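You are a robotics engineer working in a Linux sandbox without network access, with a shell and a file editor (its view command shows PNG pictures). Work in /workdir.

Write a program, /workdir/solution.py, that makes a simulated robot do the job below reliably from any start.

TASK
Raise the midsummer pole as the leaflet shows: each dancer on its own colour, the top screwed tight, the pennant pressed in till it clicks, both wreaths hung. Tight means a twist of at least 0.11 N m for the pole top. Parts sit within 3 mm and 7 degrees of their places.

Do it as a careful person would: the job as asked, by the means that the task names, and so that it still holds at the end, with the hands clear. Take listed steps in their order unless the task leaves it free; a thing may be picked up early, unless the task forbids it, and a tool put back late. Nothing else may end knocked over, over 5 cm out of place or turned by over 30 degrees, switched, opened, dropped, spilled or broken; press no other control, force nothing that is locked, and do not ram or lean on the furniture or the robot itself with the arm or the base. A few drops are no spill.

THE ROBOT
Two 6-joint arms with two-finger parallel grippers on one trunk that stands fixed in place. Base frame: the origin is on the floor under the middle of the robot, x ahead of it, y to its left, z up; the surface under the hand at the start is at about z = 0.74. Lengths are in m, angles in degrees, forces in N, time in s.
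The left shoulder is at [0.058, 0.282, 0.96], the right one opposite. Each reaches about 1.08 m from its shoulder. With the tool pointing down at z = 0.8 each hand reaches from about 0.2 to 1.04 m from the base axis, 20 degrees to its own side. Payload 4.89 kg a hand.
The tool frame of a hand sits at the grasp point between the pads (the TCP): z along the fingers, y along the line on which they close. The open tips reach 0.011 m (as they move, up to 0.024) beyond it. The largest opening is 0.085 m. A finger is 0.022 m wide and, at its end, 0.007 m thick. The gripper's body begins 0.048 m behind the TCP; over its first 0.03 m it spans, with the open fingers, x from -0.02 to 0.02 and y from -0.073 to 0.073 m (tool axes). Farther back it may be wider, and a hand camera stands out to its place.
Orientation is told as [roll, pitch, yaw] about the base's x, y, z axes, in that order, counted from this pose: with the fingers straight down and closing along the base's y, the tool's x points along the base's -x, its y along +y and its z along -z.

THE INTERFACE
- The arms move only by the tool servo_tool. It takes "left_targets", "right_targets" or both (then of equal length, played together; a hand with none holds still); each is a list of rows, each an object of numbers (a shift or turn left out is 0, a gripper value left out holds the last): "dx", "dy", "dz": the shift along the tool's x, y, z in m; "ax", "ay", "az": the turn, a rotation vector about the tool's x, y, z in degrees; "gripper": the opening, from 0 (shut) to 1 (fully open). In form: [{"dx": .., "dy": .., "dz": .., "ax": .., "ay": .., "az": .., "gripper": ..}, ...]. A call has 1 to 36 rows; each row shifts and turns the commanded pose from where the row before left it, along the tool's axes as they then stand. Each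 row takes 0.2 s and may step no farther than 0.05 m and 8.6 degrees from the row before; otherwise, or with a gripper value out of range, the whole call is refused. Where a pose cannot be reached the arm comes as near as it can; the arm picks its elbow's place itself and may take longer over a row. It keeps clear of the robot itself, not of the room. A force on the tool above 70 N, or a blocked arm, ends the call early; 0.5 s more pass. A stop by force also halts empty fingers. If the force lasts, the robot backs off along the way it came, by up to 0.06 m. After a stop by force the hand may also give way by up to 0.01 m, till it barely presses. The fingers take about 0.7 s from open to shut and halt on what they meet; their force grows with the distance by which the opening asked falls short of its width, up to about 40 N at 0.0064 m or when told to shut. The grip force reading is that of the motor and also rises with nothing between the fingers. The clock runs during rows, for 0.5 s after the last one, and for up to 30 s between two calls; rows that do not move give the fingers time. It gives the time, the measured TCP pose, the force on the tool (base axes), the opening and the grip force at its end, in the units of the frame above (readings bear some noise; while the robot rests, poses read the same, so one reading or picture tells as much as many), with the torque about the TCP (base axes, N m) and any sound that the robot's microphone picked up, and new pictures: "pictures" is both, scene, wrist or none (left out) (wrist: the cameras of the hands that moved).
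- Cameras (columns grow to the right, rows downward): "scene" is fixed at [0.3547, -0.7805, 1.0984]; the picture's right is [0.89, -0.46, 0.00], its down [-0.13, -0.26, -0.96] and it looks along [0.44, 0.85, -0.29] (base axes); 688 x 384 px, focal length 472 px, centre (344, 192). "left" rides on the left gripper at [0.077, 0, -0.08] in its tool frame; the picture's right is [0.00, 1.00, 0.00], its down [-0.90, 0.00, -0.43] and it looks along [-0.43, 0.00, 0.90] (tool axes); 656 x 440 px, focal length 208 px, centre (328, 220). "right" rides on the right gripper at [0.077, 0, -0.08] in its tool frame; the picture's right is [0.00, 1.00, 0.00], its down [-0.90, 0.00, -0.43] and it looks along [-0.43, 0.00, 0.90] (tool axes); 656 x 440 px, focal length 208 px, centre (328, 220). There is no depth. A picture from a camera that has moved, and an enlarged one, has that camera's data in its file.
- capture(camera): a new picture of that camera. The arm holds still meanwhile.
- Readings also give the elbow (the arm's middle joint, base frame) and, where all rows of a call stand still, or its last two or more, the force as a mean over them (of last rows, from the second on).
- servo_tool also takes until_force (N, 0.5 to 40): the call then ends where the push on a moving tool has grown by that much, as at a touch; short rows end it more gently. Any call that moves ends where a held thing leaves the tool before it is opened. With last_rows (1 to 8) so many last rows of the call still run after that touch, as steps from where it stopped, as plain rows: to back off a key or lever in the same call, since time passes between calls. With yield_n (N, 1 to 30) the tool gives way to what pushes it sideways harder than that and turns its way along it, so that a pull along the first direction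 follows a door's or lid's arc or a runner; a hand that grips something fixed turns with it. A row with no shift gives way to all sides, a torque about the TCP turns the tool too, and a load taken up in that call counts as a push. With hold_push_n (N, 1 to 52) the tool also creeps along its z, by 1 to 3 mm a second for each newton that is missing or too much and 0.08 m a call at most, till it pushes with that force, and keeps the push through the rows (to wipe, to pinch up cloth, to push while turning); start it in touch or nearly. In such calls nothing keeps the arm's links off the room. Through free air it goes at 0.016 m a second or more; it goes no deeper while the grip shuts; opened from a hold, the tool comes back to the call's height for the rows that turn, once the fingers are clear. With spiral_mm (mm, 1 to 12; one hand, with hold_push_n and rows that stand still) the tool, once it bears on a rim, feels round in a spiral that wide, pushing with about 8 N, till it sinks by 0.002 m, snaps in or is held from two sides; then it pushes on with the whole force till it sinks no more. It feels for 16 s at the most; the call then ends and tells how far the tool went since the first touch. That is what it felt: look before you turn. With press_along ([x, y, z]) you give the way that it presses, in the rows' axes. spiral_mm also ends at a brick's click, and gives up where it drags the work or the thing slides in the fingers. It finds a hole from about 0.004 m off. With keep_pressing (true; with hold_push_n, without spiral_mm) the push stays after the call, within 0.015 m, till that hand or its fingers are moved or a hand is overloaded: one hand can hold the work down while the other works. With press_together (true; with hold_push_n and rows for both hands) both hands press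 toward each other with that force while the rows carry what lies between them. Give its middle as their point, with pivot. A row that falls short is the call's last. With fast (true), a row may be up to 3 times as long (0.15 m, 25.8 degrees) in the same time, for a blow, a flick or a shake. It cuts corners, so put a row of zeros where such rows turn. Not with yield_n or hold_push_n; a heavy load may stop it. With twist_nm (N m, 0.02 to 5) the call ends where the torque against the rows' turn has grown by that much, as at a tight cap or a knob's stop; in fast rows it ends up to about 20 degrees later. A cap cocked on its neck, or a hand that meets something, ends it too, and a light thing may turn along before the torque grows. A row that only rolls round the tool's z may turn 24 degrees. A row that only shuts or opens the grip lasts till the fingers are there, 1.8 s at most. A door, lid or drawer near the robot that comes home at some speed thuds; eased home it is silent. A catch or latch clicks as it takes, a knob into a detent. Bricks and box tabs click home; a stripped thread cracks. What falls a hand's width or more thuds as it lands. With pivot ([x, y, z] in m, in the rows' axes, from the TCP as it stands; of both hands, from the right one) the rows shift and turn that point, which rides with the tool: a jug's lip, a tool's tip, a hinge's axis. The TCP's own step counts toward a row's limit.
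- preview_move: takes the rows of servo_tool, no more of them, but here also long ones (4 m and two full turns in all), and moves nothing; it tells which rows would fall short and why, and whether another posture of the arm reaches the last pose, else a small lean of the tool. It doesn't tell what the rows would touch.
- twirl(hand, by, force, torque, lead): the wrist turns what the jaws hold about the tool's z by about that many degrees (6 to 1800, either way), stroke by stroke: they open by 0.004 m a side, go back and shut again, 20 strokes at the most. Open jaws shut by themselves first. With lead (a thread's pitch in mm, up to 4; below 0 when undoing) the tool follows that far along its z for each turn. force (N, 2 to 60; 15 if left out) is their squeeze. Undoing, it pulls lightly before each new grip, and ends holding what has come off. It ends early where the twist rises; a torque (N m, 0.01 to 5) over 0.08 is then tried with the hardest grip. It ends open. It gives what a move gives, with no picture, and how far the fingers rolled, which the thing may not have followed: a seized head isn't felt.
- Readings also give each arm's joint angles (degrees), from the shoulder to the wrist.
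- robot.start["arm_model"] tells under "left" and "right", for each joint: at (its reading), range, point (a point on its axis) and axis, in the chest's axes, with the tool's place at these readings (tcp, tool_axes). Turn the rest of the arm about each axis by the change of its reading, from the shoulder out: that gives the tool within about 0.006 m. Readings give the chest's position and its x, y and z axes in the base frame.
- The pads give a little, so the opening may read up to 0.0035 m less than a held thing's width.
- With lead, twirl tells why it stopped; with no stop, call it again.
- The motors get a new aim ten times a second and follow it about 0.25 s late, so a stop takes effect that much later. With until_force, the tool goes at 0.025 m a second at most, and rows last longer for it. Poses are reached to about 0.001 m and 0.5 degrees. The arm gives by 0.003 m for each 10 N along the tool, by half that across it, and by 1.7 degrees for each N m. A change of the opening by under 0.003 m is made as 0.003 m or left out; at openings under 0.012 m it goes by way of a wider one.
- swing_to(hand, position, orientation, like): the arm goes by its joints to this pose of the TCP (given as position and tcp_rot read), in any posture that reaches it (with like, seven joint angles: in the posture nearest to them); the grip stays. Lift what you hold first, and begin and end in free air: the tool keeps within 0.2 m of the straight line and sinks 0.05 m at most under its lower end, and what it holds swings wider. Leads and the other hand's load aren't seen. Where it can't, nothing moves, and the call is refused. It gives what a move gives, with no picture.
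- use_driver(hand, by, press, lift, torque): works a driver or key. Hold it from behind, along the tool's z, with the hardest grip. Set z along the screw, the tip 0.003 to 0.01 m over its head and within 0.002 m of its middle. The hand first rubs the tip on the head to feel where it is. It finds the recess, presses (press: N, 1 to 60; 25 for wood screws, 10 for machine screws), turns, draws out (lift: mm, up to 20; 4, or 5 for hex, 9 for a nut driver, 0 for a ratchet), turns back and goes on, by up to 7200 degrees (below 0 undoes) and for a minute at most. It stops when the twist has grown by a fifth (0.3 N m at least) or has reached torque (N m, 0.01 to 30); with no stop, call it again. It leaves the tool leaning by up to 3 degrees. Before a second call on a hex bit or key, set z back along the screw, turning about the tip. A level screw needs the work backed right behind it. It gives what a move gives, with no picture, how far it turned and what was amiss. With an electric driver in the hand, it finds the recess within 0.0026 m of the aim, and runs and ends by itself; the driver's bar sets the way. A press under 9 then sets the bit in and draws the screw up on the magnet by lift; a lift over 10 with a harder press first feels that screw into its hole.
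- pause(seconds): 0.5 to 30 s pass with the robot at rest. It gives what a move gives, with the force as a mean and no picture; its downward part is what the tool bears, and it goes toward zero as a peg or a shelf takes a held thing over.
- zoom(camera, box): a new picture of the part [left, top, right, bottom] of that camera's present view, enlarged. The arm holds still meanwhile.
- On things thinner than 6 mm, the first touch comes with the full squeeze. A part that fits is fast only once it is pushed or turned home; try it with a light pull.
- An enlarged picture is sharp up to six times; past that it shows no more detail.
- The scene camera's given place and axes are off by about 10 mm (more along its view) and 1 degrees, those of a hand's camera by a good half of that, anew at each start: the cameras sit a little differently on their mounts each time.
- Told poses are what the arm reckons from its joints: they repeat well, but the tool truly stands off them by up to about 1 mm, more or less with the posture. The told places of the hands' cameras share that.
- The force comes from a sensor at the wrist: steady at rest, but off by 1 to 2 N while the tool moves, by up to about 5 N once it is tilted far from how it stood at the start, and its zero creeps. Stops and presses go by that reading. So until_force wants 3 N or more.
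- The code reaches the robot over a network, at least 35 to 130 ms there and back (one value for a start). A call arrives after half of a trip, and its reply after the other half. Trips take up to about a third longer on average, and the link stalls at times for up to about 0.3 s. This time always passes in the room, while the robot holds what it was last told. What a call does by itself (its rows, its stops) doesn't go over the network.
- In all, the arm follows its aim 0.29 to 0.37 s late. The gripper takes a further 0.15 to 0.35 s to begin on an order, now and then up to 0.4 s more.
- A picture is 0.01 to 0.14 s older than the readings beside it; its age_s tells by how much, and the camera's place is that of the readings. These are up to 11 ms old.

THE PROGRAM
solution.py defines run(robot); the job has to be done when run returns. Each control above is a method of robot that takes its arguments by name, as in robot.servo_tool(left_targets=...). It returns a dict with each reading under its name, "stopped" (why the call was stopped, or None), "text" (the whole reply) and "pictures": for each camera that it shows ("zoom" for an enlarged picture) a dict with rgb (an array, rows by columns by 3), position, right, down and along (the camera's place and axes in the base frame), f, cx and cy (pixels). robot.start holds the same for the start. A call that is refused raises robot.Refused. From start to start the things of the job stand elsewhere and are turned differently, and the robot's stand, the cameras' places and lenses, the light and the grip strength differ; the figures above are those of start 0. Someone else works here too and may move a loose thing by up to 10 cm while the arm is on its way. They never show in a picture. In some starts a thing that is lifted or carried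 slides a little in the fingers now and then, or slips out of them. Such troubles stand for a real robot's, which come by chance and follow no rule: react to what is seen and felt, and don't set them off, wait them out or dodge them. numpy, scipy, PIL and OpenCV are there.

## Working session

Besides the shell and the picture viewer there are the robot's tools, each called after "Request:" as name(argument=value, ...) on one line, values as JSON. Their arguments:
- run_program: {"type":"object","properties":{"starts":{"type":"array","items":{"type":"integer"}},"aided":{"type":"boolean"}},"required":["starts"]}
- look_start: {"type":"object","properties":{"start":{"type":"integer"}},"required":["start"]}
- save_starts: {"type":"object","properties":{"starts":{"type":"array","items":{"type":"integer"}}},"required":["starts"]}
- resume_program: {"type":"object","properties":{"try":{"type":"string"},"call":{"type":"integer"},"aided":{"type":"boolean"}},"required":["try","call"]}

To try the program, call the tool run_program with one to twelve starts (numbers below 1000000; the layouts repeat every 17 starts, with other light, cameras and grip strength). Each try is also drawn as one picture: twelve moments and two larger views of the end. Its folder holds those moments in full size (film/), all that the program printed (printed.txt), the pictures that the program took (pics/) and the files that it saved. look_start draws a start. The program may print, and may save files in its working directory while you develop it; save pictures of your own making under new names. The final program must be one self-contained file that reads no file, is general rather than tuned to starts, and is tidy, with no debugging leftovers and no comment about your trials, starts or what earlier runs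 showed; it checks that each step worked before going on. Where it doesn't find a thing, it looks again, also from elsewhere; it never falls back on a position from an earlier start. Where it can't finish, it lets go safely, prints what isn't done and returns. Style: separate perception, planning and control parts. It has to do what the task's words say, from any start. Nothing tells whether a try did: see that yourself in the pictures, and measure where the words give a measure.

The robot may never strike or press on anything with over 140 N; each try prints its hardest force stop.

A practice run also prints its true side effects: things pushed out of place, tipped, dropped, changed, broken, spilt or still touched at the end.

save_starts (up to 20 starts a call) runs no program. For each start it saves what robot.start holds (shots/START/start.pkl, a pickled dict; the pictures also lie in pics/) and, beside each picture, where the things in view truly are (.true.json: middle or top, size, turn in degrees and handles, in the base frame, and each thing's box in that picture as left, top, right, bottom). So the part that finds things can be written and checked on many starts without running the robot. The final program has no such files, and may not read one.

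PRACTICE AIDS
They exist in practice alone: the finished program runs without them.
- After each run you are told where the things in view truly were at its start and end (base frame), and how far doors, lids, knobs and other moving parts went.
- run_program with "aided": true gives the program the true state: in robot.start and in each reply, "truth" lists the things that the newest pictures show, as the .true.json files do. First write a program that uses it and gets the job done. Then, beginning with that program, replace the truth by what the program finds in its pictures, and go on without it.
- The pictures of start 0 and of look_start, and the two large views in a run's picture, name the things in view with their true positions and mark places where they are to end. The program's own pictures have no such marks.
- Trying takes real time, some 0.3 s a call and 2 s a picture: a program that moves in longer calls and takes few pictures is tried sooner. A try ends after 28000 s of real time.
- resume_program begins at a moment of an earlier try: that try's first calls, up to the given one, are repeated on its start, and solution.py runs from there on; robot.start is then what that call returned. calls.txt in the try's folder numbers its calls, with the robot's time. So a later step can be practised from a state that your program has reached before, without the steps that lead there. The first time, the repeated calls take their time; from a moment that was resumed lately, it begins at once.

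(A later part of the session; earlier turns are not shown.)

```bash
cd /workdir; cat src/d2_sight* src/f_control*
```

```text
# =============================================================================
# PERCEPTION: the hand cameras' mounts, and where the things are
# =============================================================================
SEARCH_ORDER = [*FIXTURES, "foot", *list(DANCERS)[:-1], "crossbar", *WREATHS, "pole", "pennant", "top", "white dancer"]
COARSE, FINE = (0.012, 0.006, 0.003, 0.0015, 0.0008, 0.0005), (0.003, 0.0015, 0.0008, 0.0005)

# How far a pose may be off: three shifts and three turns.
ON_LEVEL = (0.005, 0.005, 0.0001, 0.2, 0.2, 6)      # lying on the table (base axes)
KEYED = (0.002, 0.002, 0.0001, 0.7, 0.7, 0.02)      # standing in a square hole (base axes)
IN_SEAT = (0.002, 0.002, 0.0001, 0.7, 0.7, 2)       # fitted (base axes)
ANYHOW = (0.006, 0.006, 0.006, 8, 8, 8)
FIRM = (0.0015, 0.001, 0.0003, 1, 0.3, 3)           # held as it was taken (tool axes)
SLID = (0.006, 0.001, 0.006, 1, 12, 1)              # moved between the pads (tool axes)


def merit_of(found):
    return np.nan_to_num(found.score) + found.support if found else 0.0


def screened(views, scene, *left_out):
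    """The views, told which of the known things may stand in the way."""
    for view in views:
        view.screens = view.in_hand + scene.others(*left_out)
    return views


def fit_part(views, name, frame, spread, reaches=COARSE[1:], axes=np.eye(3), pivot=None):
    """Fits a part's pose; a round one keeps its spin, whichever way its pattern faces."""
    part = PARTS[name]
    spin = 40.0 * (len(part.looks) > 1 or name == "pole" and abs(frame[2, 2]) < 0.5)
    found = max((fit(views, part.model, frame @ look, spread, reaches, axes, pivot, spin) for look in part.looks),
                key=merit_of)
    found.frame = part.nearest(frame, found.frame)
    return found


def region(low, high):
    return lambda points: ((points[:, :2] > low) & (points[:, :2] < high)).all(axis=1)


def around(place, distance):
    return region(place[:2] - distance, place[:2] + distance)


def find(views, scene, name, allowed, fallen=False, height=0.0):
    """Seeks a thing that lies about, within the allowed region and so high over the table. Gives its Fit, or None."""
    part, large = PARTS[name], name in FIXTURES
    rests = [shifted(rest, (scene.table + height) * Z) for rest in part.laid + part.fallen * fallen]
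    entries = search(views, part.model, rests, part.key, allowed, 0.007 if large else 0.003)
    if large and name != "rack":
        return Fit(entries[0][1], 1.0, entries[0][0]) if entries and entries[0][0] > 0.35 else None
    fits = [fit_part(views, name, frame, ON_LEVEL, COARSE[1:4]) for score, frame in entries[:5] if score > 0.25]
    best = max(fits, key=merit_of, default=None)
    if merit_of(best) < 0.7:
        return None
    if name == "pole" and best.frame[2, 2] > 0.9 and "rack" in scene.frames:
        place = np.r_[apply(best.frame, part.model.centre)[:2], rests[0][2, 3]]
        best = fit_part(views, name, pose(place, scene.frames["rack"][:3, :3]), KEYED, COARSE[1:4])
    best.frame = part.squared(best.frame)
    return best


def find_anywhere(views, scene, name, fallen):
    """Seeks a thing all over the table; and, if it may have fallen, on the foot too."""
    views, far = screened(views, scene), (1.3, 0.85) if name in FIXTURES else (1.1, 0.7)
    found = find(views, scene, name, region((0.6, -0.55), far), fallen)
    if fallen and name in ORDER and "foot" in scene.frames and merit_of(found) < 1.4:
        on_foot = find(views, scene, name, around(scene.frames["foot"][:3, 3], 0.08), fallen, FOOT_TOP)
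        return on_foot if merit_of(on_foot) > max(merit_of(found), 1.0) else found
    return found


def find_seated(views, scene, name):
    """The part's Fit if the views show it in its place, else None."""
    seat = scene.seats(name)[0][0]
    if not resemblance(screened(views, scene, name), PARTS[name].model, seat) > 0.25:
        return None
    found = fit_part(views, name, seat, KEYED if name == "pole" else IN_SEAT)
    return found if found.score > 0.6 and found.support > 0.4 and gap(found.frame, seat)[0] < 0.005 else None


def looks_gone(views, scene, name):
    """Whether the views show plainly that a thing is not where it is believed to be."""
    part = PARTS[name]
    views = screened(views, scene, name)
    if not resemblance(views, part.model, scene.frames[name]) < 0.4:
        return False
    found = fit_part(views, name, scene.frames[name], ON_LEVEL, COARSE[1:4])
    return merit_of(found) < 0.55 or gap(found.frame, scene.frames[name])[0] > 0.006


def calibrate(sightings, foot):
    """A camera's mount and the foot's pose, from pairs of a tool pose and the foot's pose as that camera saw it.

    Also gives the largest miss that is left."""
    def solved(x):
        return CAMERA @ pose(x[:3] * MM, turn(x[3:6])), pose(foot[:3, 3] + x[6:9] * MM, turn(Z, x[9]) @ foot[:3, :3])

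    def misses(x):
        mount, frame = solved(x)
        errors = [inverse(frame) @ tool @ mount @ seen for tool, seen in sightings]
        return np.array([np.r_[apply(error, FOOT_TOP * Z) - FOOT_TOP * Z, turn_vector(error[:3, :3])]
                         for error in errors])

    def weighed(x):
        return np.r_[(misses(x) / np.repeat([0.0004, 0.15], 3)).ravel(), x[:6] / np.repeat([8, 0.8], 3), x[8] / 3]

    x = least_squares(weighed, np.zeros(10), loss="soft_l1").x
    return (*solved(x), np.linalg.norm(misses(x)[:, :3], axis=1).max())


def pose_in_hand(view, name, frame, touch):
    """Fits a held part, which may have slid or swung about the point where the pads touch it."""
    axes, pivot = view.tool[:3, :3], apply(frame, touch)
    view.gloom, view.screens = 2.0, view.in_hand[:1]
    firm = fit_part([view], name, frame, FIRM[:5] + (0.1 if name == "pole" else FIRM[5],), FINE, axes, pivot)
    if firm.support > 0.8:
        return firm
    slides = [(0, 0), *itertools.product((0, -0.007, 0.007), (-0.004, 0.004, 0.011, 0.018)), (0.014, 0), (-0.014, 0)]
    swings = {"pole": (0, 5, -5, 12, -12), "pennant": (0,)}.get(name, (0, 14, -14))
    guesses = [shifted(turned(firm.frame, turn(axes[:, 1], swing), pivot), axes @ (x, 0, z))
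               for (x, z), swing in itertools.product(slides, swings)]
    rough = [fit([view], PARTS[name].model, guess, SLID, (0.005, 0.003, 0.0015), axes, pivot) for guess in guesses]
    rough = sorted(rough, key=lambda found: -found.support)[:5]
    slid = max((fit_part([view], name, found.frame, SLID, FINE, axes, pivot) for found in rough), key=merit_of)
    return slid if min(slid.support - firm.support, merit_of(slid) - merit_of(firm)) > 0.08 else firm


def facing_of(view, frame):
    """The heading in which a standing dancer looks; None if neither of its eyes is in sight."""
    toward, angles = heading(view.eye - frame[:3, 3]), np.arange(-78, 79)
    band = [frame[:3, 3] + 0.0088 * level(toward + angle) + 0.043 * Z for angle in angles]
    bright = shade_of(view.colours(view.project(band)[0], 1))[:, 2]
    dip = np.maximum(np.minimum(bright[:-24], bright[24:]) - bright[12:-12] - 0.3, 0)
    marks, count = ndimage.label(dip)
    eyes = [np.average(angles[12:-12], weights=dip * (marks == mark)) for mark in range(1, count + 1)
            if dip[marks == mark].sum() > 0.6]
    if len(eyes) == 2 and abs(eyes[1] - eyes[0] - EYES_APART) < 8:
        return toward + np.mean(eyes)
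    return toward + eyes[0] + np.sign(eyes[0]) * EYES_APART / 2 if len(eyes) == 1 and abs(eyes[0]) > 15 else None


class Eye:
    """A hand's camera."""

    def __init__(self, robot, hand):
        self.robot, self.hand = robot, hand
        self.mount, self.calibrated = CAMERA, False
        picture = robot.capture(camera=hand.side)["pictures"][hand.side]
        self.table_colour, self.lens = None, View(picture, CAMERA, (1, 1, 1))

    def view(self, box=None):
        """A new picture: the whole, or the box (left, top, right, bottom) of it enlarged."""
        if box is None:
            picture = self.robot.capture(camera=self.hand.side)["pictures"][self.hand.side]
        else:
            picture = self.robot.zoom(camera=self.hand.side, box=[float(side) for side in box])["pictures"]["zoom"]
        if self.table_colour is None:
            self.table_colour = np.median(np.asarray(picture["rgb"])[100:380, 130:530, :3].reshape(-1, 3), axis=0)
        view = View(picture, self.hand.tool @ self.mount, self.table_colour)
        view.side, view.tool = self.hand.side, self.hand.tool
        view.in_hand = [(fingers_model(self.hand.opening), view.tool)]
        if self.hand.holds:
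            view.in_hand.append((PARTS[self.hand.holds].model, view.tool @ self.hand.held))
        return view

    def view_of(self, name, frame, margin=0.012):
        """A new picture, enlarged round a thing."""
        self.lens.camera = self.hand.tool @ self.mount
        pixels, depths = self.lens.project(apply(frame, PARTS[name].model.points))
        pad, size = margin * self.lens.f / max(depths.mean(), 0.05), self.lens.size
        low, high = np.clip([pixels.min(axis=0) - pad, pixels.max(axis=0) + pad], 0, size)
        half = size / 2 * max(((high - low) / size).max(), 1 / 6)
        middle = np.clip((low + high) / 2, half, size - half)
        view = self.view(None if half[0] > 0.47 * size[0] else np.r_[middle - half, middle + half])
        view.gloom = 0.0 if name == "foot" else 0.6
        return view


# =============================================================================
# CONTROL: moving and gripping
# =============================================================================
STRIDE, SWING = 0.04, 8.0       # the most that one row shifts and turns in free air


class Mishap(Exception):
    """A step did not go as it should."""


def eased(way, pace):
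    """Poses, one for each row, that follow a line of poses and start and stop gently."""
    steps = [max(moved / STRIDE, turning / SWING) / pace + 1e-9 for moved, turning in map(gap, way, way[1:])]
    marks = np.r_[0, np.cumsum(steps)]
    if marks[-1] < 0.05:
        return way[-1:]
    count = int(np.ceil(marks[-1])) + 3
    speeds = np.minimum(1, (np.minimum(np.arange(count), np.arange(count)[::-1]) + 0.5) / 3)
    along = np.interp(np.cumsum(speeds) / speeds.sum() * marks[-1], marks, np.arange(len(way)))
    indices = np.minimum(along.astype(int), len(way) - 2)
    return [between(way[index], way[index + 1], at - index) for index, at in zip(indices, along)]


class Hand:
    """An arm with its gripper."""

    def __init__(self, robot, side, readings):
        self.robot, self.side = robot, side
        self.readings = readings            # the robot's last reply, shared by both hands
        self.aim = self.tool                # the commanded pose
        self.holds, self.held = None, None  # the name of the lifted part, and its pose in the tool's frame
        self.way_out = None                 # while the fingers are round a thing: how wide to open, how far to back

    def read(self, name):
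        return np.array(self.readings[f"{self.side}_{name}"], float)

    @property
    def tool(self):
        rot = Rotation.from_euler("xyz", self.read("tcp_rot"), degrees=True).as_matrix()
        return pose(self.read("position"), rot @ DOWN)

    @property
    def opening(self):
        return float(self.read("opening"))

    @property
    def roll(self):
        """The last joint's angle, counted about the tool's z."""
        return -SIDES[self.side] * float(self.read("joint angles")[-1])

    def heard(self, *sounds):
        lines = [line for line in self.readings["text"].split("\n") if line.startswith("heard")]
        return any(sound in line for sound in sounds for line in lines)

    def send(self, rows, **options):
        """Plays the rows; tells whether the robot stopped before their end."""
        self.readings.update(self.robot.servo_tool(**{self.side + "_targets": rows}, **options))
        stopped = bool(self.readings["stopped"])
        if stopped and self.holds and not options:
            self.readings.update(self.robot.pause(seconds=1.5))
        if stopped or "hold_push_n" in options:
            self.aim = self.tool
        if self.holds and self.opening < 0.002:
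            name, self.holds, self.way_out = self.holds, None, None
            raise Mishap(f"the {name} slipped out of the fingers")
        return stopped

    def play(self, poses, **options):
        """Takes the tool through the poses, one in each row; tells whether it was stopped."""
        for first in range(0, len(poses), 36):
            rows = []
            for there in poses[first:first + 36]:
                step, self.aim = inverse(self.aim) @ there, there
                values = np.r_[step[:3, 3], turn_vector(step[:3, :3])]
                rows.append(dict(zip(("dx", "dy", "dz", "ax", "ay", "az"), map(float, values))))
            if self.send(rows, **options):
                return True
        return False

    def follow(self, legs, pace=1.0):
        """Moves through free air along legs, each a list of poses, and comes to rest."""
        poses = [self.aim]
        for leg in legs:
            poses += eased(poses[-1:] + leg, pace)
        goal = poses[-1]
        stopped = self.play(poses[1:] + [goal] * 2)
        distance, angle = gap(self.tool, goal)
        if stopped or distance > 0.008 or angle > 5:
            self.aim = self.tool
            raise Mishap(f"the {self.side} arm was held up")
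        if distance > 0.001 or angle > 0.8:
            self.aim = self.tool
            self.play([goal] * 2)

    def move(self, goal, pace=0.5):
        self.follow([[goal]], pace)

    def trim(self, goal):
        """Moves to a near pose, and takes out what the arm falls short of it."""
        self.move(goal, 0.25)
        for _ in range(3):
            distance, angle = gap(self.tool, goal)
            if 0.0004 < distance < 0.008 or 0.3 < angle < 5:
                self.play([goal @ inverse(self.tool) @ self.aim] * 2)

    def feel(self, shift, force, step=0.004):
        """Moves straight on till something pushes back with that force; tells whether it did."""
        count = int(norm(shift) / step) + 1
        poses = [shifted(self.aim, shift * (index + 1) / count) for index in range(count)]
        return self.play(poses, until_force=force)

    def rest(self):
        self.play([self.aim] * 2)

    def pressing(self, way, force):
        return dict(hold_push_n=force, press_along=[float(value) for value in way @ self.aim[:3, :3]])

    def spiral(self, way):
        """Feels round for the hole on whose rim the held part bears."""
        self.play([self.aim] * 2, spiral_mm=3.5, **self.pressing(way, 8))

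    def waggle(self, way, centre, angle):
        """Turns the held part about its way in, pressing lightly, so that a square tenon may find its hole."""
        self.play([turned(self.aim, turn(way, angle * share), centre) for share in (0, 0, 1 / 3, 2 / 3, 1, 1, 1)],
                  **self.pressing(way, 5))

    def open(self, width):
        self.holds = None
        self.send([{"gripper": min(width / OPEN, 1.0)}])

    def shut(self):
        self.send([{"gripper": 0.0}])

    def let_go(self):
        """Opens the fingers, and draws them back from what they are round."""
        (width, back), self.way_out = self.way_out, None
        self.open(width)
        self.move(backed(self.aim, back), 0.3)

    def roll_by(self, angle, step, **options):
        """Rolls the tool about its z; tells whether it was stopped."""
        count = int(abs(angle) / step) + 1
        poses = [self.aim @ pose(rot=turn(Z, angle * (index + 1) / count)) for index in range(count)]
        return self.play(poses, **options)
```

```bash
cd /workdir; cat src/e_plan*
```

```text
# =============================================================================
# PLANNING: what the arms reach, where they pass freely, how each part is carried
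# =============================================================================
SIDES = {"left": 1, "right": -1}
UPPER_ARM, FOREARM, WRIST_ASIDE, WRIST, HAND = 0.425, 0.392, 0.134, 0.1, 0.242
JOINT_RANGES = np.array([(-110, 110), (-60, 105), (14, 150), (-55, 265), (-62, 62), (-171, 171)])
LINK_RADII = np.array([0.06, 0.067, 0.058, 0.05])        # with a margin
CORNERS = np.array(list(itertools.product((0, 1), repeat=3)))
OPEN = 0.085
ROOMY, TIGHT = 0.009, 0.0008                            # clearance on the way, and at the work itself

Carry = namedtuple("Carry", "cost side grip goal spare")    # spare: how much wider than the part the fingers open


def other_side(side):
    return "left" if side == "right" else "right"


def shoulder(side):
    return np.array([0.06, 0.42 * SIDES[side], 0.96])


def joints_for(side, tool):
    """The joint angles for a tool pose, or None if it is out of easy reach."""
    along = tool[:3, 2]
    wrist = tool[:3, 3] - HAND * along - shoulder(side)
    if norm(wrist[:2]) < 0.2:
        return None
    swing = heading(wrist) + np.degrees(np.arcsin(SIDES[side] * WRIST_ASIDE / norm(wrist[:2])))
    ahead, aside = level(swing), level(swing + 90)
    cock, lean = np.arcsin(np.clip(along @ aside, -1, 1)), np.arctan2(along @ ahead, -along[2])
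    out, up = wrist @ ahead - WRIST * np.cos(lean), wrist[2] - WRIST * np.sin(lean)
    bend = np.arccos(np.clip((out ** 2 + up ** 2 - UPPER_ARM ** 2 - FOREARM ** 2) / (2 * UPPER_ARM * FOREARM), -1, 1))
    lift = np.arctan2(out, up) - np.arctan2(FOREARM * np.sin(bend), UPPER_ARM + FOREARM * np.cos(bend))
    link = np.cos(lean) * ahead + np.sin(lean) * Z
    roll = np.arctan2(link @ tool[:3, 1], -link @ tool[:3, 0])
    joints = np.r_[swing, np.degrees([lift, bend, lift + bend + lean, cock, roll])]
    return joints if ((joints > JOINT_RANGES[:, 0]) & (joints < JOINT_RANGES[:, 1])).all() else None


def arm_at(side, joints):
    """The tool's pose at these joint angles, and the two ends of each link near it."""
    swing, lift, bend, pitch, cock, roll = joints
    plane = turn(Z, swing)
    elbow = shoulder(side) + UPPER_ARM * plane @ turn(Y, lift)[:, 2]
    knuckle = elbow + FOREARM * plane @ turn(Y, lift + bend)[:, 2]
    wrist_axes = plane @ turn(Y, lift + bend - pitch)
    link, inward = wrist_axes[:, 0], -SIDES[side] * plane[:, 1]
    bracket = knuckle + WRIST_ASIDE * inward
    wrist = bracket + WRIST * link
    rot = wrist_axes @ turn(X, cock) @ DOWN @ turn(Z, roll)
    links = [(elbow, knuckle), (knuckle - 0.035 * inward, bracket), (bracket - 0.01 * link, wrist),
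             (wrist - 0.015 * rot[:, 2], wrist + 0.09 * rot[:, 2])]
    return pose(wrist + HAND * rot[:, 2], rot), np.array(links)


def hand_boxes(width):
    """The half of the hand on the tool's +y side, as (low corner, high corner) of boxes."""
    half, tip = width / 2, tip_reach(width)
    return np.array([
        [(-0.011, half, tip - 0.037), (0.011, half + 0.007, tip)],
        [(-0.011, half, tip - 0.037), (0.011, half + 0.0135, tip - 0.005)],
        [(-0.018, half, tip - 0.050), (0.018, half + 0.024, tip - 0.030)],
        [(-0.020, half, -0.062), (0.020, half + 0.034, tip - 0.038)],
        [(-0.021, 0, -0.100), (0.021, 0.076, -0.052)],
        [(-0.040, 0, -0.150), (0.040, 0.042, -0.075)],
        [(0.030, 0, -0.128), (0.101, 0.026, -0.079)],
        [(-0.059, 0, -0.124), (0.0, 0.021, -0.082)]])


def box_points(boxes):
    """The corners of each box of the hand, and of its mirror image."""
    points = (boxes[:, :1] + CORNERS * (boxes[:, 1:] - boxes[:, :1])).reshape(-1, 3)
    return np.vstack([points, points * (1, -1, 1)])


def parked(side):
    return pose((0.55, 0.42 * SIDES[side], 1.12), tool_axes(0, 10))


class Scene:
    """Where the things are believed to be."""

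    def __init__(self):
        self.frames = {}
        self.fitted = []            # the parts that sit in their places
        self.finished = set()       # those of them that have had their last touch: turned, tightened or pressed
        self.failures = []          # the grips that have been tried in vain
        self.stays = {side: parked(side) for side in SIDES}     # where each hand is while the other works
        self.table, self.edge = 0.74, 0.6
        self.rooms = {}

    def forget(self, name):
        """Gives up the place of a thing, and of all that sits on it."""
        self.frames.pop(name, None)
        self.fitted, self.finished = [other for other in self.fitted if other != name], self.finished - {name}
        for other in self.fitted:
            if PARTS[other].parent == name:
                self.forget(other)

    def in_rack(self, name):
        return name in ("pole", "pennant") and self.frames[name][2, 2] > 0.9 and not self.near_seat(name)

    def has_seat(self, name):
        return PARTS[name].parent in ["foot"] + self.fitted

    def near_seat(self, name):
        return self.has_seat(name) and gap(self.frames[name], self.seats(name)[0][0])[0] < 0.025

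    def ground_of(self, name):
        """The part on which this one lies, if it is not on the table; else its own name."""
        middle = apply(self.frames[name], PARTS[name].model.centre) - self.frames["foot"][:3, 3]
        return PARTS[name].parent if self.near_seat(name) else "foot" if norm(middle[:2]) < 0.075 else name

    def others(self, *names):
        return [(PARTS[name].model, frame) for name, frame in self.frames.items() if name not in names]

    def room(self, side, *left_out):
        """The free space for that arm; it is worked out anew only when something has changed."""
        frames = [frame for _, frame in self.others(*left_out)] + [self.stays[other_side(side)]]
        key = side, self.table, np.round(frames, 4).tobytes()
        if key not in self.rooms:
            if len(self.rooms) > 40:
                self.rooms.clear()
            self.rooms[key] = Room(self, side, left_out)
        return self.rooms[key]

    def seats(self, name):
        """The poses in which a part sits in its place, and the direction in which it goes there."""
        part = PARTS[name]
        parent = self.frames[part.parent]
        if name == "pennant":
            parent = pose(parent[:3, 3], axes_from(parent[:3, 2], self.frames["foot"][:3, 1]))
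        if name in WREATHS and parent[1, 0] * SIDES[name.split()[0]] < 0:
            parent = parent @ pose(rot=turn(Z, 180))
        return [parent @ part.seat @ twin for twin in part.twins], -parent[:3, 0 if name in WREATHS else 2]

    def copy(self):
        scene = Scene()
        vars(scene).update(vars(self), frames=dict(self.frames), fitted=list(self.fitted), stays=dict(self.stays))
        return scene

    def before(self, name):
        """The scene as it will be when it is this part's turn."""
        scene = self.copy()
        for earlier in ORDER[:ORDER.index(name)] * (name not in DANCERS):
            if earlier not in scene.fitted:
                scene.frames[earlier] = scene.seats(earlier)[0][0]
                scene.fitted.append(earlier)
        return scene

    def move_foot(self, frame):
        """Puts the foot there, with all that sits on it."""
        change, self.frames["foot"] = frame @ inverse(self.frames["foot"]), frame
        for name in self.fitted:
            self.frames[name] = change @ self.frames[name]


class Room:
    """The free space for one arm, with some things left out of account."""

    def __init__(self, scene, side, left_out):
        self.side, self.table, self.edge = side, scene.table, scene.edge
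        clouds = [(apply(frame, model.cloud), model.grain) for model, frame in scene.others(*left_out)]
        tool = scene.stays[other_side(side)]
        clouds.append((apply(tool, box_points(hand_boxes(0.02))), 0.012))
        joints = joints_for(other_side(side), tool)
        if joints is not None:
            clouds += [(np.linspace(*ends, 8), 0.05) for ends in arm_at(other_side(side), joints)[1]]
        self.tree = cKDTree(np.vstack([points for points, _ in clouds]))
        self.points = np.ascontiguousarray(self.tree.data.T, np.float32)
        self.radii = np.concatenate([np.full(len(points), radius, np.float32) for points, radius in clouds])
        self.costs = {}

    def ball_gap(self, middles, radius):
        distances, nearest = self.tree.query(middles, distance_upper_bound=np.max(radius) + 0.06)
        return (distances - radius - self.radii[nearest % len(self.radii)]).min()

    def gaps(self, joints, width, load=None):
        """How far arm, hand and load (points in the tool's frame) stay from the things, and from the table."""
        tool, links = arm_at(self.side, joints)
        boxes = hand_boxes(width)
        local = np.float32(tool[:3, :3].T) @ (self.points - np.float32(tool[:3, 3:]))
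        local[1] = np.abs(local[1])
        near = np.flatnonzero((local[1] < 0.095) & (np.abs(local[0] - 0.02) < 0.1) & (np.abs(local[2] + 0.06) < 0.11))
        local, (low, high) = local[:, None, near], np.float32(boxes.transpose(1, 2, 0)[..., None])
        outside = np.maximum(np.maximum(low - local, local - high), 0) ** 2
        things = (np.sqrt((outside[0] + outside[1] + outside[2]).min(axis=0)) - self.radii[near]).min(initial=0.02)
        balls = np.vstack([np.linspace(*links[0], 11)[3:10], *np.linspace(links[1:, 0], links[1:, 1], 5)])
        radii = np.r_[np.full(7, LINK_RADII[0]), np.tile(LINK_RADII[1:], 5)]
        things = min(things, self.ball_gap(balls, radii))
        over = np.maximum([self.edge - balls[:, 0], balls[:, 2] - self.table], 0)
        table = min((np.hypot(*over) - radii).min(), apply(tool, box_points(boxes))[:, 2].min() - self.table)
        if load is not None:
            load = apply(tool, load)
            things, table = min(things, self.ball_gap(load, 0.002)), min(table, load[:, 2].min() - self.table)
        return things, table

    def cost(self, tool, width):
        """How unwelcome a pose is for work: inf if it is out of reach or touches something."""
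        if tool[2, 2] > 0.2 or tool[2, 3] < self.table:
            return np.inf
        key = (np.round(tool[:3], 4) + 0.0).tobytes(), width
        if key not in self.costs:
            joints = joints_for(self.side, tool)
            things, table = (0, 0) if joints is None else self.gaps(joints, width)
            self.costs[key] = np.inf
            if min(things, table) > TIGHT:
                slack = np.minimum(joints - JOINT_RANGES[:, 0], JOINT_RANGES[:, 1] - joints)
                self.costs[key] = (4 * max(0, 1 - things / 0.012) ** 2 + 2 * (np.maximum(0, 1 - slack / 18) ** 2).sum()
                                   + abs(joints[5]) / 300)
        return self.costs[key]

    def cost_along(self, tool, shift, width):
        """The worst cost on a straight move from that pose."""
        worst = 0.0
        for share in (0, 1, 0.3, 0.6):
            worst = max(worst, self.cost(shifted(tool, share * shift), width)) if worst < np.inf else worst
        return worst

    def reachable(self, tool):
        """Joint angles for the pose, drawn toward the shoulder as far as need be."""
        inward = unit((shoulder(self.side) - tool[:3, 3]) * (1, 1, 0))
        options = (joints_for(self.side, shifted(tool, pull * inward)) for pull in np.arange(0, 0.3, 0.02))
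        return next((joints for joints in options if joints is not None), None)

    def leg(self, start, end, width, load, margin):
        """Closely spaced joint angles that take the TCP about straight from start to end; None if that isn't free."""
        knots = [start, end]
        for _ in range(2):
            for index in range(len(knots) - 1, 0, -1):
                middle = (knots[index - 1] + knots[index]) / 2
                places = [arm_at(self.side, joints)[0][:3, 3] for joints in knots[index - 1:index + 1]]
                better = joints_for(self.side, pose(np.mean(places, axis=0), arm_at(self.side, middle)[0][:3, :3]))
                knots.insert(index, middle if better is None or np.abs(better - middle).max() > 30 else better)
                if min(self.gaps(knots[index], width, load)) < margin:
                    return None
        moved, turning = gap(arm_at(self.side, start)[0], arm_at(self.side, end)[0])
        count = int(max(moved + 0.002 * turning, 0.002 * abs(end[5] - start[5])) / 0.045) + 1
        way = [a + (b - a) * step / count for a, b in zip(knots, knots[1:]) for step in range(1, count + 1)]
        return way if all(min(self.gaps(joints, width, load)) > margin for joints in way) else None

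    def route(self, start, goal, width, load=None, floor=0.08):
        """A low, free way between two poses, as a few legs, each a list of poses; None if there is none."""
        ends = self.reachable(start), joints_for(self.side, goal)
        if ends[0] is None or ends[1] is None:
            return None
        margins = [min(ROOMY, min(self.gaps(joints, width, load)) - MM) for joints in ends]
        margin = max(min(margins), 0.004)

        @functools.lru_cache(None)
        def way_out(end, height, step):
            tool = (start, goal)[end]
            via = self.reachable(shifted(tool, np.r_[step, max(height - tool[2, 3], 0)]))
            return None if via is None else self.leg(ends[end], via, width, load, margins[end])

        def effort(option):
            nearest = min(start[0, 3] + option[1][0], goal[0, 3] + option[2][0])
            off_table = load is not None and nearest < self.edge + 0.05
            return option[0] + norm(option[1]) + norm(option[2]) + 0.3 * off_table

        def ways_across(first, last):
            """Straight over; or first, while turning, to a corner that lies beside the last pose."""
            yield [self.leg(first, last, width, load, margin)]
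            here, there = (arm_at(self.side, joints)[0] for joints in (first, last))
            corner = self.reachable(shifted(there, 0.9 * (here[1, 3] - there[1, 3]) * Y))
            final = None if corner is None else self.leg(corner, last, width, load, margin)
            yield [final and self.leg(first, corner, width, load, margin), final]

        low, high = sorted(tool[2, 3] + max(0, floor - self.gaps(joints, width, load)[1])
                           for tool, joints in zip((start, goal), ends))
        heights = [low, (low + high) / 2] + [high + rise for rise in (0, 0.02, 0.045, 0.08, 0.12, 0.17, 0.23, 0.3)]
        steps = [(0, 0), (-0.04, 0), (-0.16, 0)] + [tuple(0.07 * level(angle)[:2]) for angle in range(0, 360, 45)]
        for height, first, last in sorted(itertools.product(heights, steps, steps), key=effort):
            out, back = way_out(0, height, first), way_out(1, height, last)
            for across in ways_across(out[-1], back[-1]) if out and back else ():
                if all(across):
                    return [[arm_at(self.side, joints)[0] for joints in leg]
                            for leg in (out, *across, back[-2::-1] + [ends[1]])]
        return None


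def stand_off(name, grip):
    """How far the hand must draw back for its fingers to be well clear of the part."""
    behind = tip_reach(grip.width) - apply(inverse(grip.tool), PARTS[name].model.points)[:, 2]
    return float(np.clip(behind.max() + 0.014, 0.05, 0.085))


def lift_for(name):
    return PARTS[name].entry + 0.016 if name in ("pole", "pennant", "crossbar") else 0.03


def hover_for(name):
    """How far before its seat a part first halts: over the heads of the dancers, if it goes on the foot."""
    part = PARTS[name]
    return 0.086 - part.seat[2, 3] if part.parent == "foot" else part.entry + 0.025


def attempt_of(name, side, grip):
    return name, side, grip.tool.tobytes()


def taking_cost(room, name, frame, grip, lift=0.0):
    """The cost of taking a part by that grip, and the spare opening with which to come."""
    tool = frame @ grip.tool
    cost = room.cost_along(tool, lift * Z, grip.width)
    if cost == np.inf:
        return cost, 0.0
    back = -stand_off(name, grip) * tool[:3, 2]
    return min((max(cost, room.cost_along(tool, back, min(grip.width + spare, OPEN))) + extra, spare)
               for spare, extra in ((0.016, 0), (0.008, 0.7)))


def putting_cost(room, name, goal, way, grip, hover):
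    tool = goal @ grip.tool
    cost = room.cost_along(tool, -hover * way, grip.width)
    if cost == np.inf:
        return cost
    return max(cost, room.cost_along(tool, -stand_off(name, grip) * tool[:3, 2], min(grip.width + 0.008, OPEN)))


def best_carry(scene, name, frame, goals, limit):
    """The best way to take a part from frame, in a single grip, to one of the goals (None: to its seat)."""
    part, seated, best = PARTS[name], goals is None, None
    goals, way = scene.seats(name) if seated else (goals, -Z)
    grips, hover = (part.grips, hover_for(name)) if seated else (part.grips + part.spare_grips, 0.025)
    for side in SIDES:
        taking = scene.room(side, name, scene.ground_of(name))
        putting = scene.room(side, name, part.parent if seated else name)
        across = max(0.0, -2.0 * SIDES[side] * (frame[1, 3] + goals[0][1, 3]))
        for grip in sorted(grips, key=lambda grip: grip.cost):
            if grip.cost + across >= limit:
                break
            cost, spare = taking_cost(taking, name, frame, grip, lift_for(name))
            cost += grip.cost + across + 1.5 * scene.failures.count(attempt_of(name, side, grip))
            for goal in goals:
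                if cost < limit:
                    total = cost + putting_cost(putting, name, goal, way, grip, hover) + gap(frame, goal)[1] / 400
                    if total < limit:
                        best, limit = Carry(total, side, grip, goal, spare), total
    return best


def carry_home(scene, name, frame=None, limit=12.0):
    """The best way to take a part to its place in a single grip, when its turn has come."""
    scene = scene.before(name)
    frame = scene.frames[name] if frame is None else frame
    return best_carry(scene, name, frame, None, limit)


def free_spots(scene, name, site):
    """Places on the table, well clear of all else and of the foot's site, the handiest first."""
    taken = cKDTree(np.vstack([apply(frame, model.cloud)[:, :2] for model, frame in scene.others(name)]))
    spots = np.array(list(itertools.product(scene.edge + np.arange(0.08, 0.27, 0.03), np.arange(-0.3, 0.4, 0.03))))
    free = np.minimum(taken.query(spots)[0], np.linalg.norm(spots - site[:2], axis=1) - 0.11) - PARTS[name].model.radius
    merit = 8 * np.minimum(free, 0.05) - np.abs(spots[:, 0] - site[0]) - 0.7 * np.abs(spots[:, 1] - site[1])
    merit -= 0.3 * np.linalg.norm(spots - scene.frames[name][:2, 3], axis=1)
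    kept = []
    for index in np.argsort(-merit):
        if free[index] > 0.015 and all(norm(spots[index] - spot[:2]) > 0.07 for spot in kept):
            kept.append(np.r_[spots[index], scene.table])
    return kept


def carry_aside(scene, name, site=None):
    """A way to set a part down where it is easily taken on to its place, or, given a site, off the foot's way."""
    part, frame = PARTS[name], scene.frames[name]
    best = None
    if scene.in_rack(name):
        return None
    for rank, spot in enumerate(free_spots(scene, name, scene.frames["foot"][:3, 3] if site is None else site)[:6]):
        choices = [[pose(spot) @ resting(part.model) @ twin for twin in part.twins]] * part.round
        if frame[2, 2] < 0.9 or not part.round:
            choices += [[pose(spot) @ spin @ resting(part.model, frame[:3, :3])] for spin in spins(12)]
        for goals in choices:
            limit = (best.cost if best else 16.0) - 0.5 * rank
            first = best_carry(scene, name, frame, goals, limit)
            then = first and (carry_home(scene, name, first.goal, limit - first.cost) if site is None else first)
            if then:
                best = first._replace(cost=first.cost + then.cost + 0.5 * rank)
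    return best


def free_release(scene, side, name, tool, held):
    """A pose at which the held part, as it hangs, is a little over a free spot of the table."""
    then = scene.copy()
    then.frames[name] = tool @ held
    for spot in free_spots(then, name, scene.frames["foot"][:3, 3]):
        there = pose(spot + 0.02 * Z) @ resting(PARTS[name].model, then.frames[name][:3, :3]) @ inverse(held)
        for rise in (0, 0.02, 0.04):
            if scene.room(side).cost(shifted(there, rise * Z), OPEN / 2) < np.inf:
                return shifted(there, rise * Z)
    return parked(side)


def site_cost(scene, frame):
    """How ill a pose of the foot suits the work: the hands must reach over it, with the crossbar facing them."""
    place = frame[:3, 3]
    near, far = sorted(SIDES, key=lambda side: norm(shoulder(side) - scene.frames["rack"][:3, 3]))
    reach = max(norm((place - shoulder(near))[:2]) - 0.78, norm((place - shoulder(far))[:2]) - 0.83)
    askew = abs(wrap(heading(frame[:3, 0]) - 90, 180))
    if reach > 0.035 or askew > 31 or not 0.105 < place[0] - scene.edge < 0.19:
        return np.inf
    return (max(reach, 0) / 0.03) ** 2 + (askew / 30) ** 2 + (max(0, scene.edge + 0.125 - place[0]) / 0.025) ** 2


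def plan_site(scene):
    """Where to slide the foot, and the loose parts that are in the way of that."""
    frame, options = scene.frames["foot"], []
    clouds = {name: apply(there, PARTS[name].model.cloud)[::4, :2] for name, there in scene.frames.items()
              if name not in ["foot"] + scene.fitted}
    yaws = sorted(heading(frame[:3, 0]) + wrap(yaw - heading(frame[:3, 0]), 180) for yaw in range(60, 121, 10))
    for x, y in itertools.product(scene.edge + np.arange(0.11, 0.19, 0.01), np.arange(-0.2, 0.2, 0.01)):
        sites = [pose((x, y, frame[2, 3]), turn(Z, yaw)) for yaw in yaws]
        cost, site = min(((site_cost(scene, site) + gap(frame, site)[1] / 90, site) for site in sites),
                         key=lambda option: option[0])
        if cost < np.inf:
            way = cKDTree(np.linspace(frame[:2, 3], (x, y), 12))
            blockers = [name for name, cloud in clouds.items() if way.query(cloud)[0].min() < 0.075 + 0.008]
            for name, cloud in clouds.items():
                wanted = 0.09 if name in FIXTURES else 0.03
                cost += 2 * np.clip(1 - (np.linalg.norm(cloud - (x, y), axis=1).min() - 0.075) / wanted, 0, 1) ** 2
            if not set(blockers) & {*FIXTURES, "pole", "pennant"}:
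                options.append((cost + 6 * gap(frame, site)[0] + 3 * len(blockers), site, blockers))
    best = np.inf, None, []
    for cost, site, blockers in sorted(options, key=lambda option: option[0])[:60]:
        if cost < best[0]:
            then = scene.copy()
            then.move_foot(site)
            for name in {"pole", "pennant"} - set(scene.fitted):
                cost += max(0, (carry_home(then, name, limit=7) or [20])[0] - 3.3)
            best = min(best, (cost, site, blockers), key=lambda option: option[0])
    return best[1:]


def best_slide(scene, site):
    """The best hand and grip with which to slide the foot to the site: by two free pegs, or by the pole."""
    frame, options = scene.frames["foot"], []
    name, grips = ("pole", POLE_HOLDS) if "pole" in scene.fitted else ("foot", PARTS["foot"].grips)
    for side in SIDES:
        room = scene.room(side, "foot", name)
        for grip in grips:
            cost, spare = taking_cost(room, name, scene.frames[name], grip)
            tool, joints = inverse(frame) @ scene.frames[name] @ grip.tool, []
            if cost < np.inf:
                way = [between(frame, site, share) @ tool for share in np.linspace(0, 1, 8)]
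                cost += max(room.cost(step, min(grip.width + spare, OPEN)) for step in way)
                joints = [joints_for(side, step) for step in way]
            if cost < np.inf and np.abs(np.diff(joints, axis=0)).max() < 90:
                options.append(Carry(cost + grip.cost, side, grip, site, spare))
    return min(options, key=lambda carry: carry.cost, default=None)


def rolled(side, tool, roll):
    """The pose turned about its own z, so that the last joint stands at that angle; None if it is out of reach."""
    joints = joints_for(side, tool)
    joints = joints_for(side, tool @ pose(rot=turn(Z, 90))) if joints is None else joints
    return None if joints is None else arm_at(side, np.r_[joints[:5], roll])[0]


def best_turning(scene, name, handy):
    """The hand that can turn a fitted dancer farthest, the handy one if it will do, and the range of its roll."""
    back, options = stand_off(name, TURN_GRIP), []
    for side in SIDES:
        room = scene.room(side, name, "foot")
        tools = {roll: rolled(side, scene.frames[name] @ TURN_GRIP.tool, roll) for roll in range(-160, 161, 20)}
        free = {roll: tool is not None and room.cost_along(tool, back * Z, TURN_GRIP.width + 0.008) < np.inf
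                for roll, tool in tools.items()}
        runs = [list(run) for is_free, run in itertools.groupby(free, free.get) if is_free]
        options += [(run[-1] - run[0] + 90 * (side == handy), side, run[0], run[-1]) for run in runs if len(run) > 2]
    return max(options)[1:] if options else None


def best_screwing(scene):
    """The best hold on the pole that leaves the other hand free to turn the top; None if there is none."""
    tool, options = scene.frames["top"] @ SCREW_GRIP.tool, []
    for side in SIDES:
        room = scene.room(other_side(side), "pole")
        holds = [(*taking_cost(room, "pole", scene.frames["pole"], grip), grip) for grip in POLE_HOLDS]
        turning = [rolled(side, tool, roll) for roll in range(-150, 151, 30)]
        for cost, spare, grip in sorted(holds, key=lambda hold: hold[0] + hold[2].cost)[:4]:
            if cost < np.inf and turning[0] is not None:
                then = scene.copy()
                then.stays[other_side(side)] = scene.frames["pole"] @ grip.tool
                free, back = then.room(side, "top", "pole", "crossbar"), stand_off("top", SCREW_GRIP)
                cost += grip.cost + max(free.cost_along(step, back * Z, 0.034) for step in turning)
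                options.append(Carry(cost, other_side(side), grip, scene.frames["pole"], spare))
    return min((carry for carry in options if carry.cost < np.inf), key=lambda carry: carry.cost, default=None)


def best_press(scene, place):
    """The hand, and its pose, with which to press down at that place."""
    options = [(side, pose(place, tool_axes(yaw))) for side in SIDES for yaw in range(-90, 91, 30)]
    return min(options, key=lambda option: scene.room(option[0], "pennant").cost_along(option[1], 0.03 * Z, 0.03))


def outlook(scene, side, x, y, yaw):
    """A free pose, high over that place or near it, from which to look at the table; None if there is none."""
    tools = (pose((x - back, y, z), tool_axes(yaw, 16)) for back in (0, 0.05, 0.1) for z in (1.1, 1.15))
    return next((tool for tool in tools if scene.room(side).cost_along(tool, -0.01 * Z, OPEN) < 2.5), None)


def viewpoint(point, yaw, lean, roll, distance):
    """A tool pose that shows the point clear of the fingers, looking along that yaw and lean, rolled about the ray."""
    ray = turn(Z, yaw) @ turn(Y, -lean) @ -Z
    rot = turn(ray, roll) @ tool_axes(yaw, lean - 13)
    return pose(point - distance * ray - rot @ CAMERA[:3, 3], rot)


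def calibration_poses(scene, side, count=7):
    """Free poses that show the foot from directions as different as may be, in the order of the wrist's roll."""
    point, room, options = scene.frames["foot"][:3, 3], scene.room(side), []
    for yaw, lean, roll in itertools.product((0, 35, -35), (5, 18, 30, 42), range(-135, 136, 45)):
        tools = (viewpoint(point, heading(point - shoulder(side)) + yaw, lean, roll, distance)
                 for distance in np.arange(0.31, 0.5, 0.02))
        options += itertools.islice((tool for tool in tools if room.cost(shifted(tool, -0.01 * Z), OPEN) < 1.2), 1)
    chosen = options[:1]
    while len(chosen) < min(count, len(options)):
        novelty = [min(gap(tool, other)[1] + 2 * angle_between(tool[2, :3], other[2, :3]) for other in chosen)
                   for tool in options]
        chosen.append(options[np.argmax(novelty)])
    return sorted(chosen, key=lambda tool: joints_for(side, tool)[5])
```

```bash
cd /workdir; sed -n 1,300p src/g_job*
```

```text
# =============================================================================
# THE JOB
# =============================================================================
TABLE_BOX = (138, 15, 518, 270)     # the part of a hand's picture that shows the table from an outlook
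OUTLOOKS = [("right", 0.70, -0.33, 0), ("right", 0.70, -0.07, 0), ("left", 0.70, 0.19, 0), ("left", 0.70, 0.47, 0)]
FURTHER_OUTLOOKS = [("right", 0.80, -0.45, 50), ("right", 0.78, 0.08, -50), ("left", 0.78, 0.0, 50),
                    ("left", 0.82, 0.30, 0), ("left", 0.80, 0.62, -50)]
SEEN = 0.6                          # the least merit of a fit that is trusted
SAG = 0.013                         # room under a carried part, in case it slides in the fingers
LEAD, TWIST = 0.00125, 0.18         # the thread's lead, and the twist to which the top is tightened (N m)
RETRIES = [(0, 0), (0, 0), (1, 0), (-1, 0), (0, 1), (0, -1)]     # offsets (mm) for a part that will not go in
LAST_TOUCHES = {**{name: f"turning the {name} outward" for name in DANCERS},
                "top": "tightening the top", "pennant": "pressing the pennant home"}
MOST_STEPS, MOST_MISHAPS = 90, 12


class Job:
    """Sees, plans and acts, step by step, and checks each step."""

    def __init__(self, robot):
        readings = dict(robot.start)
        self.robot = robot
        self.hands = {side: Hand(robot, side, readings) for side in SIDES}
        self.eyes = {side: Eye(robot, self.hands[side]) for side in SIDES}
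        self.scene = Scene()
        self.site = None            # where the foot is to stand
        self.attempt = None         # the grip that is being tried
        self.origin = None          # the grip by which the held part was taken, and the pose from which
        self.surveyed = False

    # ----- getting about

    def travel(self, hand, goal, scene=None):
        """Takes a hand to a pose through free air, once the other one is out of the way."""
        scene = scene or self.scene
        other = self.hands[other_side(hand.side)]
        for mover, there in ((other, scene.stays[other.side]), (hand, goal)):
            if gap(mover.aim, there)[0] > 0.01 or mover is hand:
                load = None
                if mover.holds:
                    load = apply(mover.held, PARTS[mover.holds].model.cloud[::3])
                    load = np.vstack([load] + [load[::2] - SAG * tool[2, :3] for tool in (mover.aim, there)])
                legs = scene.room(mover.side).route(mover.aim, there, mover.opening, load)
                if legs is None:
                    raise Mishap(f"the {mover.side} arm finds no free way")
                mover.follow(legs)

    # ----- looking

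    def survey(self, outlooks):
        """Pictures of the table from above: enlarged ones, and whole ones."""
        near, wide = [], []
        for side, x, y, yaw in outlooks:
            tool = outlook(self.scene, side, x, y, yaw)
            if tool is not None:
                self.travel(self.hands[side], tool)
                near.append(self.eyes[side].view(TABLE_BOX))
                wide.append(self.eyes[side].view())
        return near, wide

    def calibrate(self, side):
        """Works out a camera's mount by looking at the foot from all sides, well above all that is not yet known."""
        hand, eye, scene = self.hands[side], self.eyes[side], self.scene
        aloft, sightings = scene.copy(), []
        aloft.table += 0.215
        for tool in calibration_poses(aloft, side):
            self.travel(hand, tool, aloft)
            view = eye.view_of("foot", scene.frames["foot"], 0.03)
            found = find(screened([view], scene, "foot"), scene, "foot", around(scene.frames["foot"][:3, 3], 0.09))
            found = found and fit_part([view], "foot", found.frame, (0.015, 0.015, 0.015, 2, 2, 2), COARSE)
            if found and found.support > 0.4:
                sightings.append((view.tool, inverse(view.camera) @ found.frame))
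        mount, foot, miss = calibrate(sightings, scene.frames["foot"]) if len(sightings) > 3 else (None, None, np.inf)
        if miss > 0.002:
            raise Mishap("the pictures of the foot do not agree")
        eye.mount, eye.calibrated = mount, True
        scene.frames["foot"], scene.table = foot, foot[2, 3]

    def take_stock(self):
        """Looks over the table, and finds each thing that is not where it was believed to be."""
        scene = self.scene
        near, wide = self.survey(OUTLOOKS)
        if not all(eye.calibrated for eye in self.eyes.values()):
            scene.frames.clear()
            if self.seek(["leaflet", "foot"], near, wide).count("foot"):
                self.seek(["foot"], *self.survey(FURTHER_OUTLOOKS))
            for side in SIDES:
                if "foot" in scene.frames and not self.eyes[side].calibrated:
                    self.calibrate(side)
            scene.frames.clear()
            for view in near + wide:
                view.camera = view.tool @ self.eyes[view.side].mount
        else:
            self.forget_moved(near)
        if set(self.seek(SEARCH_ORDER, near, wide)) - set(FIXTURES):
            self.surveyed = True
            more_near, more_wide = self.survey(FURTHER_OUTLOOKS)
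            missing = set(self.seek(SEARCH_ORDER, near + more_near, wide + more_wide)) - set(FIXTURES)
            if missing:
                raise Mishap("not found: " + ", ".join(sorted(missing)))
        self.surveyed = True

    def forget_moved(self, views):
        """Gives up the places of loose parts that are gone from them, and of fitted ones that are seen elsewhere."""
        scene = self.scene
        if "foot" in scene.frames:
            found = find(screened(views, scene, "foot", *scene.fitted), scene, "foot",
                         around(scene.frames["foot"][:3, 3], 0.2))
            if found:
                scene.move_foot(found.frame)
        for name in ORDER:
            if name in scene.frames and looks_gone(views, scene, name):
                if name not in scene.fitted or merit_of(find_anywhere(views, scene, name, True)) > 1.2:
                    scene.forget(name)

    def seek(self, names, near, wide):
        """Finds those of the things whose places are not known; gives the names of those still missing."""
        scene = self.scene
        for name in names:
            if name not in scene.frames:
                found = find_anywhere(wide if name == "leaflet" else near, scene, name, fallen=self.surveyed)
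                if found:
                    scene.frames[name] = found.frame
            if name == "foot" and name in scene.frames:
                self.note_seated([other for other in ORDER if other in names], near)
        left, right = WREATHS
        if left in scene.frames and right in scene.frames and not {left, right} & set(scene.fitted):
            scene.frames[right], scene.frames[left] = sorted((scene.frames[left], scene.frames[right]),
                                                             key=lambda frame: frame[1, 3])
        return [name for name in names if name not in scene.frames]

    def note_seated(self, names, views):
        scene = self.scene
        for name in names:
            found = name not in scene.frames and scene.has_seat(name) and find_seated(views, scene, name)
            if found:
                scene.frames[name] = PARTS[name].squared(found.frame)
                scene.fitted.append(name)

    def look_at(self, hand, name, spread, frame=None):
        """A close look at a thing that is not in the hand. Gives its Fit, or None if it isn't there."""
        frame = self.scene.frames[name] if frame is None else frame
        view = self.eyes[hand.side].view_of(name, frame)
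        spread = KEYED if name == "pole" and frame[2, 2] > 0.9 else spread
        found = fit_part(screened([view], self.scene, name), name, frame, spread, pivot=frame[:3, 3])
        found.facing = facing_of(view, found.frame) if name in DANCERS else None
        return found if merit_of(found) > SEEN else None

    def look_at_foot(self, hand):
        """Notes how the foot has shifted, if it is in sight."""
        frame = self.scene.frames["foot"]
        views = screened([self.eyes[hand.side].view_of("foot", frame)], self.scene, "foot")
        found = fit_part(views, "foot", frame, ON_LEVEL, COARSE)
        if merit_of(found) > 1.2:
            self.scene.move_foot(found.frame)
        elif hand.aim[2, 2] < -0.7 and resemblance(views, PARTS["foot"].model, frame) < 0.75:
            raise Mishap("the foot is not where it was")

    def look_at_parent(self, hand, name):
        """Notes how the part stands on which this one belongs."""
        parent = PARTS[name].parent
        if parent == "foot":
            return self.look_at_foot(hand)
        found = self.look_at(hand, parent, IN_SEAT)
        if found:
            self.scene.frames[parent] = found.frame
        elif name in WREATHS:
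            raise Mishap("the crossbar is not where it was")

    def look_at_face(self, hand, name, rolls):
        """Looks down on a fitted dancer at one roll of the wrist after another; gives its heading, or None."""
        for roll in sorted(set(rolls), key=lambda roll: abs(roll - hand.roll)):
            hand.roll_by(roll - hand.roll, 20)
            found = self.look_at(hand, name, IN_SEAT)
            if found is None:
                raise Mishap(f"the {name} is not in its place")
            self.scene.frames[name] = PARTS[name].squared(pose(found.frame[:3, 3]))
            if found.facing is not None:
                return found.facing
        return None

    def pushed_away(self, hand, name):
        """Whether a fitted part is seen to have left its place."""
        found = self.look_at(hand, name, IN_SEAT)
        return found is None or gap(found.frame, self.scene.frames[name])[0] > 0.003

    def look_in_hand(self, hand, grip):
        """Notes how the held part sits in the fingers."""
        frame = hand.tool @ hand.held
        view = self.eyes[hand.side].view_of(hand.holds, frame)
        found = pose_in_hand(view, hand.holds, frame, grip.point)
        if found.support > 0.4:
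            hand.held = inverse(view.tool) @ found.frame

    # ----- taking and putting

    def grasp(self, hand, name, carry):
        """Shuts the fingers on a thing. Tells False, having touched nothing, if it needs a new plan."""
        scene, grip = self.scene, carry.grip
        planned, back, wide = scene.frames[name], stand_off(name, grip), grip.width + carry.spare
        self.attempt = attempt_of(name, hand.side, grip)
        self.travel(hand, backed(planned @ grip.tool, back))
        hand.open(wide)
        if name == "foot" or name in scene.fitted:
            self.look_at_foot(hand)
        if name != "foot":
            found = self.look_at(hand, name, IN_SEAT if name in scene.fitted else ON_LEVEL)
            if found:
                scene.frames[name] = found.frame
            elif name not in scene.fitted:
                scene.forget(name)
                raise Mishap(f"the {name} is not where it was")
        if gap(scene.frames[name], planned)[0] > 0.006 or gap(scene.frames[name], planned)[1] > 8:
            return False
        tool = scene.frames[name] @ grip.tool
        hand.move(backed(tool, back))
        self.reach_in(hand, tool, back, wide)
        hand.shut()
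        if abs(hand.opening - grip.width) > 0.004:
            raise Mishap(f"the fingers missed the {name}")
        return True

    def reach_in(self, hand, tool, back, wide):
        """Feels the open fingers forward to the pose."""
        hand.way_out = wide, back
        if hand.feel(back * tool[:3, 2], 5):
            short = gap(hand.tool, tool)[0]
            if short > 0.003:
                hand.way_out = wide, back - short
                raise Mishap("the fingers met something on their way")
            hand.move(backed(hand.aim, 0.001), 0.25)

    def lift(self, hand, name, grip):
        frame = self.scene.frames[name]
        hand.holds, hand.held, self.origin = name, inverse(hand.tool) @ frame, (grip, frame)
        hand.way_out = grip.width + 0.008, stand_off(name, grip)
        self.scene.forget(name)
        if hand.feel(lift_for(name) * Z, 12):
            hand.rest()
            raise Mishap(f"the {name} is stuck")

    def feel_in(self, hand, tool, way, entry):
        """Feels the held part along the way till the tool is at that pose; tells whether it got there."""
        def short():
            return (tool[:3, 3] - hand.tool[:3, 3]) @ way

        name = hand.holds
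        hand.trim(shifted(tool, -(entry + 0.003) * way))
        hand.feel((entry + (0.003 if name in WREATHS else 0.007)) * way, 4, 0.002)
        for angle in (4, -8, 12, -16, 8) if name in ("pole", "crossbar") else ():
            if short() > 0.003:
                hand.waggle(way, (hand.tool @ hand.held)[:3, 3], angle)
        if short() > 0.003 and name not in WREATHS:
            hand.spiral(way)
        if short() > 0.003:
            hand.move(shifted(hand.aim, -(entry + 0.014 - short()) * way), 0.25)
        return short() <= 0.003

    def set_down(self, hand, grip, goal):
        """Puts the held part on the table, or into the rack."""
        name, planned = hand.holds, goal @ grip.tool
        part, racked = PARTS[name], name in ("pole", "pennant") and goal[2, 2] > 0.9
        self.travel(hand, shifted(planned, (0.025 + 0.019 * racked) * Z))
        self.look_in_hand(hand, grip)
        goal = part.nearest(planned @ hand.held, goal)
        if racked:
            if not self.feel_in(hand, goal @ inverse(hand.held), -Z, 0.019):
                raise Mishap(f"the {name} does not go back")
        else:
            hand.move(shifted(goal @ inverse(hand.held), 0.008 * Z))
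            hand.feel(-0.014 * Z, 3, 0.002)
        hand.let_go()
        found = self.look_at(hand, name, ON_LEVEL, goal)
        if found is None:
            raise Mishap(f"the {name} did not stay where it was put")
        self.scene.frames[name] = part.squared(found.frame)

    def set_aside(self, name, carry):
        """Moves a part to a handier place on the table."""
        hand = self.hands[carry.side]
        if self.grasp(hand, name, carry):
            self.lift(hand, name, carry.grip)
            self.set_down(hand, carry.grip, carry.goal)

    def slide_foot(self, carry):
        """Drags the foot to its site."""
        hand, scene = self.hands[carry.side], self.scene
        if self.grasp(hand, "pole" if "pole" in scene.fitted else "foot", carry):
            start = scene.frames["foot"]
            tool = inverse(start) @ shifted(hand.aim, 0.0005 * Z)
            hand.follow([[between(start, carry.goal, share) @ tool for share in np.linspace(0, 1, 9)]], 0.3)
            scene.move_foot(carry.goal)
            hand.let_go()
            self.look_at_foot(hand)

    def seating(self, hand, planned):
        """The tool's pose, near the planned one, at which the held part sits in its place; and the way in."""
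        seats, way = self.scene.seats(hand.holds)
```

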